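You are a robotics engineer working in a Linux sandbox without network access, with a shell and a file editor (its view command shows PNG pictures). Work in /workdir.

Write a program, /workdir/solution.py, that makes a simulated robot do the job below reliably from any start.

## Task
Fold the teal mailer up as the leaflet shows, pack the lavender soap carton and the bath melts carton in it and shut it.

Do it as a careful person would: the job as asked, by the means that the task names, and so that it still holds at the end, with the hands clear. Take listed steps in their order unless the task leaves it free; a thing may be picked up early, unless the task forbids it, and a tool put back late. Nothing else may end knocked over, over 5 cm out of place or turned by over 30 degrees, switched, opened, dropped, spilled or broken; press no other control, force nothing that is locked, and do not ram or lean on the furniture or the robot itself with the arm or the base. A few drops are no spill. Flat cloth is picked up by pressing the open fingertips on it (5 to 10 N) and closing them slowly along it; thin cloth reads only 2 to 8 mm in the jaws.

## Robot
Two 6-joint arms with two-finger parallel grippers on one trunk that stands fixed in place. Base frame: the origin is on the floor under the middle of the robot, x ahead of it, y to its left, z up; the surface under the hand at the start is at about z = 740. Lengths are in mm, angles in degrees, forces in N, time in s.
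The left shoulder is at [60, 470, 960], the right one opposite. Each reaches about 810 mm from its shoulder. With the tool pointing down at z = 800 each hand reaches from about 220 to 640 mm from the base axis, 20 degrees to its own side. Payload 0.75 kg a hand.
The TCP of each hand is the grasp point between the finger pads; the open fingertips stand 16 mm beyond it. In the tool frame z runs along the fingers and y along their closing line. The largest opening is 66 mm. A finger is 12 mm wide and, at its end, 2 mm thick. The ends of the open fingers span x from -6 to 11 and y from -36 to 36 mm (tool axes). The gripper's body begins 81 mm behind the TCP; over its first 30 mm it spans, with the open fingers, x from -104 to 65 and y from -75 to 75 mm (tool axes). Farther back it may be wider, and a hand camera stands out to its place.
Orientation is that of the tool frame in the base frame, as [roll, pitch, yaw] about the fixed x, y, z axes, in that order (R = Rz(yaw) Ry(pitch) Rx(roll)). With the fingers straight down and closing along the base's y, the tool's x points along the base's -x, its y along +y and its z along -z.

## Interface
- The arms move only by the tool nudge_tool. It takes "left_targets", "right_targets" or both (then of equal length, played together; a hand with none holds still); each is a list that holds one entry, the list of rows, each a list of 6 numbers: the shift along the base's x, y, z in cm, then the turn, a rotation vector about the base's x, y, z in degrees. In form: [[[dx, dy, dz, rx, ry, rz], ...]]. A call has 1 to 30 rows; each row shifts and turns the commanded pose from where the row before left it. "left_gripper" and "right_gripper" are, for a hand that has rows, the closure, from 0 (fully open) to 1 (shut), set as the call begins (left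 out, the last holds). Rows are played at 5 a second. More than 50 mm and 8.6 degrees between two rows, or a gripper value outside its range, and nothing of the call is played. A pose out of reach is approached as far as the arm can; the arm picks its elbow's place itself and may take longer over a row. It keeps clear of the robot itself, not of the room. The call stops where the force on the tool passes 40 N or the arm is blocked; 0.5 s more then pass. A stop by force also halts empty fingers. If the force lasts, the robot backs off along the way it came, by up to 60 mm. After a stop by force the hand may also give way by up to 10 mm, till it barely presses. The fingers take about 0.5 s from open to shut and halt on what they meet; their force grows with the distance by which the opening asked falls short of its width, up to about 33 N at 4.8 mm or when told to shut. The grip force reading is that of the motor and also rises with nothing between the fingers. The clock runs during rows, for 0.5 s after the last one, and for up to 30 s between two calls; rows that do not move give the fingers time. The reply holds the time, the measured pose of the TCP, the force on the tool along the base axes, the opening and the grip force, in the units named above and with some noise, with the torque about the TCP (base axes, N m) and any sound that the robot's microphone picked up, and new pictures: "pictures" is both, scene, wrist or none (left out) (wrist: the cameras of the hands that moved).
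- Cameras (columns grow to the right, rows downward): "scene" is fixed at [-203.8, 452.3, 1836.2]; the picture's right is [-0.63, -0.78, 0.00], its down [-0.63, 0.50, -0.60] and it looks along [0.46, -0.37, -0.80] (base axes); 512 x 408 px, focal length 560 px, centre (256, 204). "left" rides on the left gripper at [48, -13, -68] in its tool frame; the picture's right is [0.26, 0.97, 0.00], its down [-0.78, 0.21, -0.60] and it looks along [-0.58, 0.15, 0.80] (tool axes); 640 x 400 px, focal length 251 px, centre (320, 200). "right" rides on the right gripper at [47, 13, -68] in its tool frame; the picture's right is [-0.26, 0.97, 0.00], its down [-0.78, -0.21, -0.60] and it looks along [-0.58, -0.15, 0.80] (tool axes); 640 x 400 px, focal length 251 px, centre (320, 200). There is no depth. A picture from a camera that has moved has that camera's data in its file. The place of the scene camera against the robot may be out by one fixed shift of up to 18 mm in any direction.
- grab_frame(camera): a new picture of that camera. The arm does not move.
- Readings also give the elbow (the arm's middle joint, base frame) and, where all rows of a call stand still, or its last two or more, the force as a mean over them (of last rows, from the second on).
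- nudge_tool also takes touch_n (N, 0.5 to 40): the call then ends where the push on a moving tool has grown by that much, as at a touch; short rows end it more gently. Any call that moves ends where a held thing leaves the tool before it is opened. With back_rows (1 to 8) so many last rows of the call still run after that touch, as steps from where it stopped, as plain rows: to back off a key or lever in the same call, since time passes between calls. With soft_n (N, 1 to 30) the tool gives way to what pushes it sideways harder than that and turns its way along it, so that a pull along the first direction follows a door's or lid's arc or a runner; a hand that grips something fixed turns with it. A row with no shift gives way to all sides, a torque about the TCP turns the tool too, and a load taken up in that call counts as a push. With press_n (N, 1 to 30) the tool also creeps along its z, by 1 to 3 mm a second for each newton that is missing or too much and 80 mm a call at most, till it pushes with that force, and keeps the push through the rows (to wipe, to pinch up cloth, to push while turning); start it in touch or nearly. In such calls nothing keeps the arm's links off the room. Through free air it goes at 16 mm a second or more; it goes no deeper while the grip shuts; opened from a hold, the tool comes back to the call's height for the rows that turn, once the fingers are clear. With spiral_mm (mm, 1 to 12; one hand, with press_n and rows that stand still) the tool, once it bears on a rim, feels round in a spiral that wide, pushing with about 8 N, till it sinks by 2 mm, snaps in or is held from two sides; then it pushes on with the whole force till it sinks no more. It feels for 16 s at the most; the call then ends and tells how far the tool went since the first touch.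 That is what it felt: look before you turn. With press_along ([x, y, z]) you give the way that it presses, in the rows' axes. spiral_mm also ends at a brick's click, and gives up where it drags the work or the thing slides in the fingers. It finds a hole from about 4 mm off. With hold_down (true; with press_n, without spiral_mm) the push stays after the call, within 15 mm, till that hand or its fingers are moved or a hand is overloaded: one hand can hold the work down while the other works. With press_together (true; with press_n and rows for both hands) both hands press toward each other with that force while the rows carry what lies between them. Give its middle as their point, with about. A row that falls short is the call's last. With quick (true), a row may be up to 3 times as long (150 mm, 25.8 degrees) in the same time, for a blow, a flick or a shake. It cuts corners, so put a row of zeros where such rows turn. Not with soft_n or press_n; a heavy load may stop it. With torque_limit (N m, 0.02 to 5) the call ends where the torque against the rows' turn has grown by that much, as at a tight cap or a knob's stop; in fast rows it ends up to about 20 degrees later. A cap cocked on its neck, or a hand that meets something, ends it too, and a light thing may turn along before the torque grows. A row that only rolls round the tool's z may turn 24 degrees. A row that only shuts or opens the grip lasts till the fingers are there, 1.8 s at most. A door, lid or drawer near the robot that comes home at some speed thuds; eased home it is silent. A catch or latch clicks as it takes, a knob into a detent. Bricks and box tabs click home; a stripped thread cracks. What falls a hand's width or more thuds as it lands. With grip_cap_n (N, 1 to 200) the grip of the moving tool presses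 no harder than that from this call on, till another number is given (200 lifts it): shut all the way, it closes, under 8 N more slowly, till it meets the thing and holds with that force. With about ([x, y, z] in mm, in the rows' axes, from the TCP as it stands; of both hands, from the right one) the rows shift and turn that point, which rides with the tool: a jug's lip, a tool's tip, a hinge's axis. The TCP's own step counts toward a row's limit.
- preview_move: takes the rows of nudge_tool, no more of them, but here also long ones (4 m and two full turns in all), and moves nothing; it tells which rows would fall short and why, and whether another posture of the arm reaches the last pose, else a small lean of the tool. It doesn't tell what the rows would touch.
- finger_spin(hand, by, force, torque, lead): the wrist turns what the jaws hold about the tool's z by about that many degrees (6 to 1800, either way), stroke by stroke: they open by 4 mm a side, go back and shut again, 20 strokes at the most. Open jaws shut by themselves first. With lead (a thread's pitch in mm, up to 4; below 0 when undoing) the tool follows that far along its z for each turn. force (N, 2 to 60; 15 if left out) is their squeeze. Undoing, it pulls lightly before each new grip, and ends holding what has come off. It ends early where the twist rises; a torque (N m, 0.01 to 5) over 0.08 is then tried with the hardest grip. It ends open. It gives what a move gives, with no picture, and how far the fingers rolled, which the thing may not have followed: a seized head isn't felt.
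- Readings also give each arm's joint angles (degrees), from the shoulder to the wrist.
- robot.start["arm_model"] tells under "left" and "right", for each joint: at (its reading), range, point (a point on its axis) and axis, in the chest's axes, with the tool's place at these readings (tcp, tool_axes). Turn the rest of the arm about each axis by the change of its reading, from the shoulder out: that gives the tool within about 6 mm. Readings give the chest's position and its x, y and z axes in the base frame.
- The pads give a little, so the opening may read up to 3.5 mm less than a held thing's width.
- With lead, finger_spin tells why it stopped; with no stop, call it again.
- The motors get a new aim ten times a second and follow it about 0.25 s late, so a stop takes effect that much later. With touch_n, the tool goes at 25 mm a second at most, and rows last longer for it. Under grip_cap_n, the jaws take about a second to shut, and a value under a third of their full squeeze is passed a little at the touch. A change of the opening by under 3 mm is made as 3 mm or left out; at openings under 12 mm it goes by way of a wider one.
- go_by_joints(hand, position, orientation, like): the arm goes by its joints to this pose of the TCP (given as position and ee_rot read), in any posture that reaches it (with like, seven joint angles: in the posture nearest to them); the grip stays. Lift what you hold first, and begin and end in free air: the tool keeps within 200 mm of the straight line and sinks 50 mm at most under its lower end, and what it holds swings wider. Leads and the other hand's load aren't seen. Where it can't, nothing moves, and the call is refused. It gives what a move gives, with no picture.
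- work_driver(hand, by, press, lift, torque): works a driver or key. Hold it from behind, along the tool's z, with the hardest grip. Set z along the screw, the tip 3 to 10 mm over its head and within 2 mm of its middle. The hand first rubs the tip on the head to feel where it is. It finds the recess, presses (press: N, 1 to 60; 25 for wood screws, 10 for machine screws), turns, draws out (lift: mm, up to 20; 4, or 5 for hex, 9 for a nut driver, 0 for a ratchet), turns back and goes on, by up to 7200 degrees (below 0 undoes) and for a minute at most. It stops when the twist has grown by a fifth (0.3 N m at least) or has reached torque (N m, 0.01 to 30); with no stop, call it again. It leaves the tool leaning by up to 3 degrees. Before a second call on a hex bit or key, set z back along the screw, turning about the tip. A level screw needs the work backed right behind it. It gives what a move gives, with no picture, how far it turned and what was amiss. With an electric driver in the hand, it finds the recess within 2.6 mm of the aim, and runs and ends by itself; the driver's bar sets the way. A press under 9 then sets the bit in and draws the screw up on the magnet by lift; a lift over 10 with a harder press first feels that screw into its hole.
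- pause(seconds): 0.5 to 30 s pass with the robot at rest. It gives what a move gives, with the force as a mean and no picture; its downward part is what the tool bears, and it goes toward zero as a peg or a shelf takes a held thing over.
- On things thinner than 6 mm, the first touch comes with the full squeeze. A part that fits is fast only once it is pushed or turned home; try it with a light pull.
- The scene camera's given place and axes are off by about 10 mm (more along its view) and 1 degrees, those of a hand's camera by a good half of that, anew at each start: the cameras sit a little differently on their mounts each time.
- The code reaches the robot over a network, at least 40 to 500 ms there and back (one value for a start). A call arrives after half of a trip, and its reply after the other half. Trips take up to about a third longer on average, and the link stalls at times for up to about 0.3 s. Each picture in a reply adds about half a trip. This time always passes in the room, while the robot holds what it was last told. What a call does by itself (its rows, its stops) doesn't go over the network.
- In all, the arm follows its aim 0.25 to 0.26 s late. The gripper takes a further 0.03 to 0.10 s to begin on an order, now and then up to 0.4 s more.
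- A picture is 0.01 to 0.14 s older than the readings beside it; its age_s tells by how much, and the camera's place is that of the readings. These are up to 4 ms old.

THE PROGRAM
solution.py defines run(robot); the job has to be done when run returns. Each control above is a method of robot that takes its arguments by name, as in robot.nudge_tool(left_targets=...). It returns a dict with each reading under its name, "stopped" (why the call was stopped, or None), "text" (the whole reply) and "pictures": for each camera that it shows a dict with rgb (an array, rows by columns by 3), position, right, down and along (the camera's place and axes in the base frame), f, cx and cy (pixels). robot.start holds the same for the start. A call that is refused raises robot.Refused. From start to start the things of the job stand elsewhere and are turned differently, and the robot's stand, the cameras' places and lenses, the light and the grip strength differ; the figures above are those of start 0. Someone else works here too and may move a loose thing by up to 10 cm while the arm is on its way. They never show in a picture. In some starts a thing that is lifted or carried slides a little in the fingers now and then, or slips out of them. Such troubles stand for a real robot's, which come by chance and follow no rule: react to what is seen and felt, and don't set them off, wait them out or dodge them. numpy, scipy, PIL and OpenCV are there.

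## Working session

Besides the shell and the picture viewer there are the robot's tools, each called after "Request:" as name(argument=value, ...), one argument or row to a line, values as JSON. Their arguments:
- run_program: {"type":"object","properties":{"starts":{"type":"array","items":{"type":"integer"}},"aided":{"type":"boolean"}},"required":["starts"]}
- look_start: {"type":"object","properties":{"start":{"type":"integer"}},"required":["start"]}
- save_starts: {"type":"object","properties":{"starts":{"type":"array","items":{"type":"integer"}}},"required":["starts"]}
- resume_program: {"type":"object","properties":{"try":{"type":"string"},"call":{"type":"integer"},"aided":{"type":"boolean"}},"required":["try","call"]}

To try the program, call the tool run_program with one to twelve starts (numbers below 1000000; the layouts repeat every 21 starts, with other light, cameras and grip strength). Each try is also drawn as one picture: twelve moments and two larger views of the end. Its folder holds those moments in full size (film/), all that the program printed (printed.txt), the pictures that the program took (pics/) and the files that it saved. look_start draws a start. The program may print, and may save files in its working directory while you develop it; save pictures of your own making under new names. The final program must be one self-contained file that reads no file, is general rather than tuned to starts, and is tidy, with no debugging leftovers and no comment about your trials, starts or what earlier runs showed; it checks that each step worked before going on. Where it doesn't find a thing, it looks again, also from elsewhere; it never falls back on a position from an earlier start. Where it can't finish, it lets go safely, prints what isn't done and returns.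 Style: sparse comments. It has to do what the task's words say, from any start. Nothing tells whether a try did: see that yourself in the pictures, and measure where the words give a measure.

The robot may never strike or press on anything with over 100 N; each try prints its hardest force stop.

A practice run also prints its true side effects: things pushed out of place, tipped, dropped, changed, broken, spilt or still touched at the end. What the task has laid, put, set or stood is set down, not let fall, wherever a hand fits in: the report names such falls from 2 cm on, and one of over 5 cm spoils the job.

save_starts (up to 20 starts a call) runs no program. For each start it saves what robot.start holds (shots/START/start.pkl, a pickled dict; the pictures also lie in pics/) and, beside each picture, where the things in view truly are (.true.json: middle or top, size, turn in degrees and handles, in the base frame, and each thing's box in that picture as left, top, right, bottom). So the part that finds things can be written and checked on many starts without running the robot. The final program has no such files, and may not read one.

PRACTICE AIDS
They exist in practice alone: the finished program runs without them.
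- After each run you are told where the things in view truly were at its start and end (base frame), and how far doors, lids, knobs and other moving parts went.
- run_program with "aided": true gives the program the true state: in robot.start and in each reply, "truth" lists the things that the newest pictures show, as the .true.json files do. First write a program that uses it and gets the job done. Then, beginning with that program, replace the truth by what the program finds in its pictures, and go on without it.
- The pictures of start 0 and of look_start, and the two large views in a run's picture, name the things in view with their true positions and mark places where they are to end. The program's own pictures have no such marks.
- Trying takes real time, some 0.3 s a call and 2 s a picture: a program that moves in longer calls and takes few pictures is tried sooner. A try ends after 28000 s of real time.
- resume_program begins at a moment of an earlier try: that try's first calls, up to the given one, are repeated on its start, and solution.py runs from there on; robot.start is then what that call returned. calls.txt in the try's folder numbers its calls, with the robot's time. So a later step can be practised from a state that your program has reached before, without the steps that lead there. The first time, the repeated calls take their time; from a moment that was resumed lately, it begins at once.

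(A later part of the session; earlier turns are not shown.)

```bash
cd /workdir; ls; ls src dev; wc -l src/*.py dev/dbg.py; cat src/a_kin.py src/b_arm.py
```

```text
dev
pics
runs
shots
solution.py
src
src_chain_ok
start0
tmp
dev:
dbg.py
e10.py
e11.py
e12.py
e13.py
e14.py
e15.py
e16.py
e17.py
e18.py
e19.py
e2.py
e20.py
e21.py
e22.py
e23.py
e24.py
e25.py
e26.py
e27.py
e28.py
e29.py
e3.py
e30.py
e31.py
e32.py
e33.py
e34.py
e35.py
e36.py
e37.py
e38.py
e39.py
e4.py
e40.py
e41.py
e5.py
e6.py
e7.py
e8.py
e9.py
flatfit.py
kin.py
last.sh
lib0.py
load.py
mk.sh
mk2.sh
mock.py
mont.py
mv.py

src:
a_kin.py
b_arm.py
c_box.py
f_job.py
  112 src/a_kin.py
  182 src/b_arm.py
   83 src/c_box.py
  548 src/f_job.py
  106 dev/dbg.py
 1031 total
import re

import cv2
import numpy as np
from scipy.ndimage import map_coordinates
from scipy.spatial.transform import Rotation

HANDS = ('left', 'right')
SIDE = {'left': 1.0, 'right': -1.0}
X, Y, Z = np.eye(3)
TABLE = 740.0


class Failed(Exception):
    """A step cannot be done."""


def vec(*a):
    return np.array(a, float)


def unit(v):
    return np.asarray(v, float) / np.linalg.norm(v)


def exp_rot(w):
    a = np.sqrt(w[0] ** 2 + w[1] ** 2 + w[2] ** 2)
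    if a < 1e-12:
        return np.eye(3)
    k = np.array([[0, -w[2], w[1]], [w[2], 0, -w[0]], [-w[1], w[0], 0]]) / a
    return np.eye(3) + np.sin(a) * k + (1 - np.cos(a)) * k @ k


def log_rot(R):
    w = vec(R[2, 1] - R[1, 2], R[0, 2] - R[2, 0], R[1, 0] - R[0, 1]) / 2
    s, c = np.sqrt(w @ w), (np.trace(R) - 1) / 2
    if c < -0.9:
        return Rotation.from_matrix(R).as_rotvec()
    return w * np.arctan2(s, c) / s if s > 1e-12 else w


def rot(axis, degrees):
    return exp_rot(unit(axis) * np.radians(degrees))


def cross(a, b):
    return a[..., [1, 2, 0]] * b[..., [2, 0, 1]] - a[..., [2, 0, 1]] * b[..., [1, 2, 0]]


def wrap(degrees):
    return (degrees + 180) % 360 - 180


# ---------------------------------------------------------------- arm model

Q_LOW = vec(-175, -104, 2, -175, -105, -175)
Q_HIGH = vec(175, 70, 178, 175, 126, 175)
LINKS = np.array([[0, 0, 48.05], [59.55, 0, 300], [200, 0, 0], [100, 0, 0], [104.74, 0, 0], [95, 0, 0]])
FLANGE = np.array([[0, 0, 1], [0, 1, 0], [-1, 0, 0.0]])
MASSES = ((1, 0.8, (20, 0, 220)), (2, 0.79, (105, 0, 0)), (3, 0.32, (51, 0, 0)),
          (4, 0.41, (47, 0, 10)), (5, 0.75, (15, 0, 10)))
TIP = vec(4, 0, 16)


def chain(hand, q):
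    """TCP, tool axes, and each joint's point, axis and link frame."""
    s = SIDE[hand]
    p, R = vec(60, 470 * s, 911.95), np.eye(3)
    points, axes, frames = [], [], []
    for k, sign, a, link in zip((2, 1, 1, 0, 1, 0), (-s, 1, 1, -s, 1, -s), np.radians(q - vec(0, 0, 90, 0, 0, 0)), LINKS):
        points.append(p)
        axes.append(R[:, k] * sign)
        i, j, M = (k + 1) % 3, (k + 2) % 3, np.eye(3)
        M[i, i] = M[j, j] = np.cos(a)
        M[j, i] = np.sin(sign * a)
        M[i, j] = -M[j, i]
        R = R @ M
        p = p + R @ link
        frames.append(R)
    return p, R @ FLANGE, np.array(points), np.array(axes), frames


def forward(hand, q):
    return chain(hand, q)[:2]


def jacobian(hand, q, point=(0, 0, 0)):
    p, R, points, axes, _ = chain(hand, q)
    return p, R, np.vstack([cross(axes, p + R @ point - points).T, axes.T])


def inverse(hand, p, R, q, margin=0.0, steps=40):
    """Joint angles nearest to q that give the pose, and the error left (mm)."""
    weight = vec(1, 1, 1, 150, 150, 150)
    for _ in range(steps):
        p0, R0, J = jacobian(hand, q)
        e = np.r_[p - p0, log_rot(R @ R0.T)] * weight
        if np.abs(e).max() < 0.02:
            break
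        J = J * weight[:, None]
        d = np.degrees(np.linalg.solve(J.T @ J + 20 * np.eye(6), J.T @ e))
        q = np.clip(q + d * min(1, 20 / np.abs(d).max()), Q_LOW + margin, Q_HIGH - margin)
    return q, np.abs(e).max()


def weight_torque(hand, q):
    _, _, points, axes, frames = chain(hand, q)
    torque = np.zeros(6)
    for j, mass, centre in MASSES:
        lever = points[j] + frames[j] @ centre - points[:j + 1]
        torque[:j + 1] += np.sum(axes[:j + 1] * cross(lever, -9.81e-3 * mass * Z), 1)
    return torque


# ---------------------------------------------------------------- motion

STIFFNESS = vec(1.38, 4.4, 5.1, 0.85, 1.3, 0.4)
SAG = vec(0, 0.11, 0.12, 0, 0.1, 0)
PLAY = vec(0.26, 0.15, 0.36, 0.11, 0.11, 0.28)
PLAY_LOADED = vec(0, 0.05, 0.03, 0, 0, 0)


class Arm:
    """One arm: its calibration, the pose that it is meant to have and the pose that it was told."""

    def __init__(self, hand):
        self.hand, self.side = hand, SIDE[hand]
        self.offset, self.shift, self.mount = np.zeros(6), np.zeros(3), np.zeros(6)
        self.bias, self.slack, self.push = np.zeros(6), np.zeros(6), np.zeros(3)
        self.q = self.aim = self.told = None
        self.point, self.adrift = TIP, True

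    def read(self, reply):
        h = self.hand
        q = np.delete(np.array(reply[h + '_joint angles'], float), 2)
        p, R = np.array(reply[h + '_position']), Rotation.from_euler('xyz', reply[h + '_ee_rot'], degrees=True).as_matrix()
        self.q = q + np.clip(inverse(h, p, R, q, steps=2)[0] - q, -0.07, 0.07)
        self.read_pose = p, R
        self.force = np.array(reply.get(h + '_mean force', reply[h + '_force']))
        self.width = reply[h + '_gripper_width']

    def pose(self, q=None, point=TIP):
        """True place of a point of the tool, and the tool's true axes."""
        p, R = forward(self.hand, (self.q if q is None else q) + self.offset)
        return p + self.shift + R @ point, R

    def solve(self, p, R, q, point=TIP, margin=2.0):
        q, error = inverse(self.hand, p - self.shift - R @ point, R, q + self.offset, margin)
        return q - self.offset, error

    def posture(self, way):
        """Joint angles for a waypoint, with the wrist bent down."""
        for twist, roll in ((0, 0), (0, 110), (0, -110), (100, 60), (100, -60)):
            q, error = self.solve(way.p, way.R, vec(35, 20, 100, twist, 60, roll), way.point)
            if q[4] < 0:
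                q, error = self.solve(way.p, way.R, np.r_[q[:3], wrap(q[3] + 180), -q[4], wrap(q[5] + 180)], way.point)
            if error < 1 and q[4] > 8:
                return q
        raise Failed(f'the {self.hand} arm cannot reach {way.p.round()}')

    def balls(self, q):
        """Centres and radii of balls that cover the hand and the forearm."""
        p, R, joints, _, _ = chain(self.hand, q + self.offset)
        w = self.width / 2
        hand = np.array([(4, s * y, z, r) for s in (-1, 1) for y, z, r in (
            (w, 8, 8), (w + 6, -15, 16), (w + 12, -45, 26), (25, -93, 34), (55, -93, 30))]
            + [(44, -13 * self.side, -93, 28), (-50, 0, -110, 32), (-80, 0, -110, 32), (0, 0, -140, 40)])
        forearm = [joints[5], joints[4], joints[3], (joints[2] + joints[3]) / 2]
        return np.vstack([p + hand[:, :3] @ R.T, forearm]) + self.shift, np.r_[hand[:, 3], [42] * 4]

    def torque(self, q, push):
        return jacobian(self.hand, q, self.point)[2][:3].T @ push / 1000

    def command(self, q, push):
        """The pose to ask for so that the joints come to q, pushing with that force."""
        load, torque = weight_torque(self.hand, q), self.torque(q, push)
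        q = q + self.bias - SAG * load + self.slack * (PLAY + PLAY_LOADED * np.abs(load - torque)) + torque / STIFFNESS
        return forward(self.hand, np.clip(q, Q_LOW + 0.5, Q_HIGH - 0.5))


class Way:
    """A waypoint: where a point of the tool goes, the tool's axes, and the force it pushes with."""

    def __init__(self, p=None, R=None, push=(0, 0, 0), point=TIP, q=None):
        self.p, self.R, self.push, self.point, self.q = p, R, np.array(push, float), np.array(point, float), q


class Body:
    def __init__(self, robot):
        self.robot = robot
        self.arms = {h: Arm(h) for h in HANDS}
        self.clicks = 0
        self.take(robot.start)
        for arm in self.arms.values():
            arm.aim, arm.told = arm.q, arm.read_pose

    def take(self, reply):
        self.reply = reply
        self.clicks += sum(line.count('click') for line in reply['text'].split('\n') if line.startswith('heard'))
        for arm in self.arms.values():
            arm.read(reply)
        return reply

    def sync(self, hand, q):
        """Go to these joint angles by an absolute order, so that the commanded pose is known."""
        arm = self.arms[hand]
        arm.slack, arm.push = np.sign(q - arm.q), np.zeros(3)
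        p, R = arm.command(q, arm.push)
        self.take(self.robot.go_by_joints(hand=hand, position=p.tolist(), like=np.insert(q, 2, 0).tolist(),
                                          orientation=Rotation.from_matrix(R).as_euler('xyz', degrees=True).tolist()))
        arm.aim, arm.told, arm.adrift = q, (p, R), False

    def plan(self, paths, step, turn):
        """Joint angles and pushes, row by row, along each hand's waypoints."""
        rows = {h: [(self.arms[h].aim, self.arms[h].push)] for h in paths}
        for i in range(max(map(len, paths.values()))):
            legs, n = {}, 1
            for h, path in paths.items():
                q0, push0 = rows[h][-1]
                way = path[i] if i < len(path) else Way(push=push0)
                p0, R0 = self.arms[h].pose(q0, way.point)
                p1, R1 = self.arms[h].pose(way.q, way.point) if way.q is not None else (way.p, way.R)
                d = np.zeros(3) if p1 is None else p1 - p0
                w = np.zeros(3) if R1 is None else log_rot(R1 @ R0.T)
                legs[h] = way, q0, push0, p0, R0, d, w
                n = max(n, np.linalg.norm(d) / step, np.degrees(np.linalg.norm(w)) / turn, np.linalg.norm(way.push - push0) / 3)
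                if way.q is not None:
                    n = max(n, np.abs(way.q - q0).max() / turn, np.abs(way.q - q0)[:3].sum() * 9 / step)
            n = int(np.ceil(n - 1e-6))
            for h, (way, q0, push0, p0, R0, d, w) in legs.items():
                for t in np.arange(1, n + 1) / n:
                    last = rows[h][-1][0]
                    if way.q is not None:
                        q = q0 + (way.q - q0) * t
                    else:
                        q, error = self.arms[h].solve(p0 + d * t, exp_rot(w * t) @ R0, last, way.point)
                        if error > 3 or q[4] < 6 or np.abs(q - last).max() > 25:
                            raise Failed(f'the {h} arm cannot reach {np.round(p0 + d * t)} ({error:.0f}, {q.round()})')
                    rows[h].append((q, push0 + (way.push - push0) * t))
        return rows

    def move(self, step=12, turn=5, grip=None, squeeze=200, **paths):
        """Play the waypoints of one hand or both together."""
        paths = {h: p if isinstance(p, list) else [p] for h, p in paths.items()}
        plan, arms, poses = self.plan(paths, step, turn), [self.arms[h] for h in paths], []
        for k in range(1, len(plan[arms[0].hand])):
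            poses.append([])
            for arm in arms:
                (q0, push0), (q, push) = plan[arm.hand][k - 1:k + 1]
                arm.point = paths[arm.hand][-1].point
                arm.slack = np.clip(arm.slack + (q - q0 + 0.3 * arm.torque(q, push - push0) / STIFFNESS) / 0.12, -1, 1)
                poses[-1].append(arm.command(q, push))
        while poses:
            rows, done, told = [], [], [arm.told for arm in arms]
            for k, pose in enumerate(poses):
                legs = np.array([np.r_[(p - p0) / 10, np.degrees(log_rot(R @ R0.T))] for (p, R), (p0, R0) in zip(pose, told)])
                n = int(max(np.linalg.norm(legs[:, :3], axis=1).max() / 4.8, np.linalg.norm(legs[:, 3:], axis=1).max() / 8.4)) + 1
                if len(rows) + n > 30:
                    break
                rows, done, told = rows + [legs / n] * n, done + [k] * n, pose
            order = {arm.hand + '_targets': [np.array(rows)[:, i].tolist()] for i, arm in enumerate(arms)}
            if grip:
                order.update({h + '_gripper': float(np.clip(1 - w / 66, 0, 1)) for h, w in grip.items()}, grip_cap_n=squeeze)
            stopped = self.take(self.robot.nudge_tool(**order))['stopped']
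            for arm, pose in zip(arms, told):
                arm.told = pose
                arm.adrift |= f'{arm.hand} hand out of reach' in self.reply['text']
                if stopped:
                    arm.slack, arm.adrift = np.zeros(6), True
                    arm.told = arm.command(arm.q, np.zeros(3))
            if not stopped:
                poses = poses[done[-1] + 1:]
            elif 'left the tool' in stopped:
                poses = poses[done[int(re.search(r'row (\d+)', stopped)[1]) - 1]:]
            else:
                for arm in arms:
                    arm.aim, arm.push = arm.q, np.zeros(3)
                raise Failed(stopped)
        for arm in arms:
            arm.aim, arm.push = plan[arm.hand][-1]

    def settle(self, *hands, within=1.0, tries=3):
        """In free air: take out what the soft joints leave between aim and place."""
        for _ in range(tries):
            off = [h for h in hands if np.linalg.norm(self.arms[h].pose()[0] - self.arms[h].pose(self.arms[h].aim)[0]) > within]
            if not off:
                return
            for h in off:
                arm = self.arms[h]
                error = arm.aim - arm.q
                turned = (error * arm.slack < 0) & (np.abs(error) > 0.08)
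                arm.slack = np.where(turned, np.sign(error), arm.slack)
                arm.bias = np.clip(arm.bias + 0.8 * error, -2, 2)
            self.move(**{h: Way() for h in off})
```

```bash
cd /workdir; cat src/c_box.py dev/dbg.py
```

```text
# ---------------------------------------------------------------- the mailer
# Box frame: u to the right, v toward the lid, w up from the table. Outlines are those of the flat blank.

CARD = 2.8


def both(half):
    return half + [(-u, v) for u, v in half[::-1] if u]


def blank():
    """Each panel's parent, a point and the axis of its crease, and its outline."""
    panels = {
        'base': (None, (0, 0), X, both([(93.2, -56.3), (93.2, 56.3)])),
        'front': ('base', (0, -56.3), -X, both([(0, -109), (7.5, -112), (11, -119), (91, -119), (91, -56.3)])),
        'back': ('base', (0, 56.3), X, both([(91, 56.3), (91, 119.5)])),
        'lid': ('back', (0, 119.5), X, both([(82.2, 119.5), (82.2, 229.3)])),
        'tuck': ('lid', (0, 229.3), X, both([(77, 229.3), (76.5, 265), (75, 273), (71, 279), (65, 283.3), (57, 285)]))}
    ear = [(90, 59.5), (139, 59.5), (142, 62.5), (142, 101.8), (118, 115.2), (90, 117.5)]
    wing = [(82.2, 122.5), (91, 124.2), (100, 128), (108, 133.5), (116, 141), (128, 156), (136, 170), (136, 203), (82.2, 223)]
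    for hand in HANDS:
        s = -SIDE[hand]
        for name, parent, crease, outline in (
                ('outer', 'base', 93.2, [(93.2, -57.3), (156.3, -57.3), (156.3, 57.3), (93.2, 57.3)]),
                ('top', hand + ' outer', 156.3, [(156.3, -53.2), (163.2, -53.2), (163.2, 53.2), (156.3, 53.2)]),
                ('inner', hand + ' top', 163.2, [(163.2, -53), (225, -50), (225, 50), (163.2, 53)]),
                ('front ear', 'front', 90, [(u, -v) for u, v in ear[::-1]]),
                ('back ear', 'back', 90, ear),
                ('wing', 'lid', 82.2, wing)):
            panels[f'{hand} {name}'] = parent, (s * crease, 0), -s * Y, [(s * u, v) for u, v in outline[::int(s)]]
    return {n: (parent, vec(*at, CARD / 2), axis, np.array(outline, float)) for n, (parent, at, axis, outline) in panels.items()}


PANELS = blank()


class Mailer:
    """Where the mailer lies and how far each crease is folded."""

    def __init__(self, x, y, yaw, folds=()):
        self.x, self.y, self.yaw = x, y, yaw
        self.folds = {**dict.fromkeys(PANELS, 0.0), **dict(folds)}
        self.R = rot(Z, yaw)
        self.U, self.V = self.R[:, 0], self.R[:, 1]

    def folded(self, folds):
        return Mailer(self.x, self.y, self.yaw, {**self.folds, **folds})

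    def frame(self, panel):
        parent, at, axis, _ = PANELS[panel]
        if parent is None:
            return vec(self.x, self.y, TABLE), self.R
        p, R = self.frame(parent)
        turned = R @ rot(axis, self.folds[panel])
        return p + (R - turned) @ at, turned

    def at(self, u, v, w=0.0, panel='base'):
        p, R = self.frame(panel)
        return p + R @ vec(u, v, w)

    def distance(self, points):
        """How far each point is from the nearest panel."""
        nearest = np.full(len(points), np.inf)
        for name, (_, _, _, outline) in PANELS.items():
            p, R = self.frame(name)
            local = (points - p) @ R
            beside = np.maximum(np.maximum(outline.min(0) - local[:, :2], local[:, :2] - outline.max(0)), 0)
            nearest = np.minimum(nearest, np.sqrt((beside ** 2).sum(1) + local[:, 2] ** 2))
        return nearest


def aim_tool(along, camera):
    """Tool axes with the fingers along that way and the camera's side as near as can be to the other."""
    z = unit(along)
    x = unit(camera - z * (z @ camera))
    return np.column_stack([x, cross(z, x), z])


def finger(R, toward, width):
    """Tip of the finger that stands on that side of the tool."""
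    return TIP + Y * np.sign(R[:, 1] @ toward) * width / 2


import pickle, traceback
np.set_printoptions(precision=1,suppress=True,linewidth=200)
LOG=[]
def log(*a):
    open('log.txt','a').write(' '.join(str(x) for x in a)+'\n')
_take=Body.take
KNOWN=('time','left_','right_','chest','left joints','right joints')
def take(self,reply):
    _take(self,reply)
    self.n=getattr(self,'n',-1)+1
    self.T={x['name'].replace('teal mailer ',''):x for x in reply.get('truth',[])}
    extra=[l for l in reply['text'].split('\n') if not l.startswith(KNOWN)]
    if extra and "grown" not in reply["text"]: log('   !',self.n,' / '.join(extra)[:260])
    return reply
Body.take=take
_move=Body.move
def move(self,*a,**k):
    _move(self,*a,**k)
    LOG.append({h:dict(q=r.q,aim=r.aim,told=r.told,push=r.push,slack=r.slack,bias=r.bias,F=r.force,T=self.reply[h+'_torque'],moved=h in k) for h,r in self.arms.items()})
Body.move=move
def short(n): return ''.join(w[0] for w in n.split()).upper()
def show(b,tag,*hands):
    ALL=not hands
    m=b.T.get('teal mailer',{})
    s=' '.join(f"{h[0]}:e{ints(b.arms[h].pose()[0]-b.arms[h].pose(b.arms[h].aim)[0])} F{ints(b.arms[h].force)}" for h in hands)
    log(f"#{b.n} {b.reply['time']:.0f}s {tag} {s} |",ints(m.get('centre',[])[:2]),m.get('yaw'),m.get('tilt') or '',' '.join(f"{short(n)}={x["now"]:.0f}" for n,x in sorted(b.T.items()) if 'now' in x and abs(x['now'])>1.5 and (ALL or abs(x['now']-b.__dict__.setdefault('shown',{}).get(n,0))>1.5)),b.robot.contacts() if type(b.robot).__name__=='Mock' else '')
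    b.__dict__.setdefault('shown',{}).update({n:x['now'] for n,x in b.T.items() if 'now' in x and abs(x['now']-b.__dict__.get('shown',{}).get(n,0))>1.5})
def tool(hand,tilt,az,roll):
    """fingers lean by tilt toward the azimuth az (deg, mirrored for left); roll 0: camera side faces back to the shoulder"""
    s=SIDE[hand]
    return rot(Z,-s*az)@rot(Y,-tilt)@rot(Z,s*roll)@np.diag([-1.,1,-1])
def run(robot):
    try: main(robot)
    except Exception as e:
        log('EXC',repr(e),*[f'{f.name}:{f.lineno}' for f in traceback.extract_tb(e.__traceback__)][1:])
        if type(robot).__name__=='Mock': robot.draw('fail',az=270); robot.draw('fail',az=180)
    pickle.dump(LOG,open('moves.pkl','wb'))
CAL15={'left':([-0.3,-0.1,0.1,1.4,-1.2,-0.2],[-2.8,1.5,-0.7]),'right':([0.9,-0.1,0,-2.9,-0.7,2.1],[-2.9,2.7,-0.3])}
def peek(b,*cams):
    for c in cams: r=b.robot.grab_frame(camera=c); b.n+=1; b.T.update({x['name'].replace('teal mailer ',''):x for x in r.get('truth',[])})
def truth_frame(b):
    m=b.T['teal mailer']; c=vec(m['centre'][0],m['centre'][1],TABLE); R=rot(Z,m['yaw'])
    return (lambda u,v,w=0:c+R@vec(u,v,w)),R
import base64
def checkpoint(b,name,**v):
    x=b.job.box; v['box']=x.x,x.y,x.yaw,x.folds
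    pickle.dump(dict(t=b.reply['time'],n=b.n,arms={h:a.__dict__ for h,a in b.arms.items()},v=v),open(name+'.ck','wb')); log('CHECKPOINT',name,b.n,b.reply['time'])
def restore(robot):
    d=pickle.loads(base64.b64decode(STATE)); b=Body(robot); b.n=d['n']
    for h in HANDS: b.arms[h].__dict__.update(d['arms'][h])
    return b,d['v']
def touch(b,h,p,point=TIP,f=4):
    a=b.arms[h]
    b.move(**{h:Way(p+12*Z,point=point)},step=8); b.settle(h,within=1)
    b.move(**{h:Way(p+5*Z,point=point)},step=3)
    f0=a.force[2]; z=a.pose(point=point)[0][2]; out=[]
    for k in np.arange(3.5,-12,-1.5):
        b.move(**{h:Way(p+k*Z,point=point)})
        z1=a.pose(point=point)[0][2]; out.append(f'{k:.0f}:{z1-p[2]:.1f}/{a.force[2]-f0:.0f}')
        if a.force[2]-f0>f and z-z1<.75: break
        z=z1
    log('touch',h,*out,a.pose(point=point)[0]-p)
    return a.pose(point=point)[0]
NAMES={'front':'front wall','back':'back wall','lid':'lid','tuck':'tuck flap'}
for h in HANDS: NAMES.update({f'{h} outer':f'{h} outer wall',f'{h} top':f'{h} wall top',f'{h} inner':f'{h} inner wall',f'{h} front ear':f'{h} front ear',f'{h} back ear':f'{h} back ear',f'{h} wing':f'{h} lid wing'})
def truth_box(b):
    m=b.T['teal mailer']
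    return Mailer(m['centre'][0],m['centre'][1],m['yaw'],{k:b.T[n]['now'] for k,n in NAMES.items() if n in b.T})

def ints(v): return ','.join(str(int(round(x))) for x in v)
def snap(b,tag='',*cams,**k):
    if type(b.robot).__name__=='Mock': b.robot.draw(tag,**k)
    else: peek(b,*cams)
def begin(robot):
    b=Body(robot)
    for h in HANDS:
        a=b.arms[h]; a.offset,a.shift=map(np.array,CAL15[h])
        b.sync(h,a.solve(vec(340,250*SIDE[h],900),tool(h,10,60,0),vec(40,10,100,0,60,0))[0])
    peek(b,'scene'); return b
def wait(b,t): b.take(b.robot.pause(seconds=t))
def job(robot):
    j=Job(robot); b=j.body
    if 'STATE' in globals():
        d=pickle.loads(base64.b64decode(STATE)); b.n=d['n']
        for h in HANDS: b.arms[h].__dict__.update(d['arms'][h])
    else:
        for h in HANDS:
            a=b.arms[h]; a.offset,a.shift=map(np.array,CAL15[h])
            b.sync(h,a.solve(vec(300,330*SIDE[h],900),tool(h,10,60,0),vec(40,10,100,0,60,0))[0])
    b.job=j
    if 'STATE' in globals() and d['v'].get('box'): j.box=Mailer(*d['v']['box'])
    j.locate(); return j,b
def locate(self,*a,**k):
    peek(self.body,'scene'); old=self.box.folds if self.box else {}
    new=truth_box(self.body); self.box=Mailer(new.x,new.y,new.yaw,{**old,**{k:new.folds[k] for k,n in NAMES.items() if n in self.body.T}})
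Job.locate=locate

def cheat(j,floor,folds):
    if type(j.robot).__name__=='Mock': j.robot.set_folds(folds)
    return floor

CARTONS={'left':'lavender soap carton','right':'bath melts carton'}
def truth_carton(b,h):
    c=b.T[CARTONS[h]]; return c['centre'][0],c['centre'][1],c['yaw'],(52,76,19) if h=='left' else (46,70,18)
```

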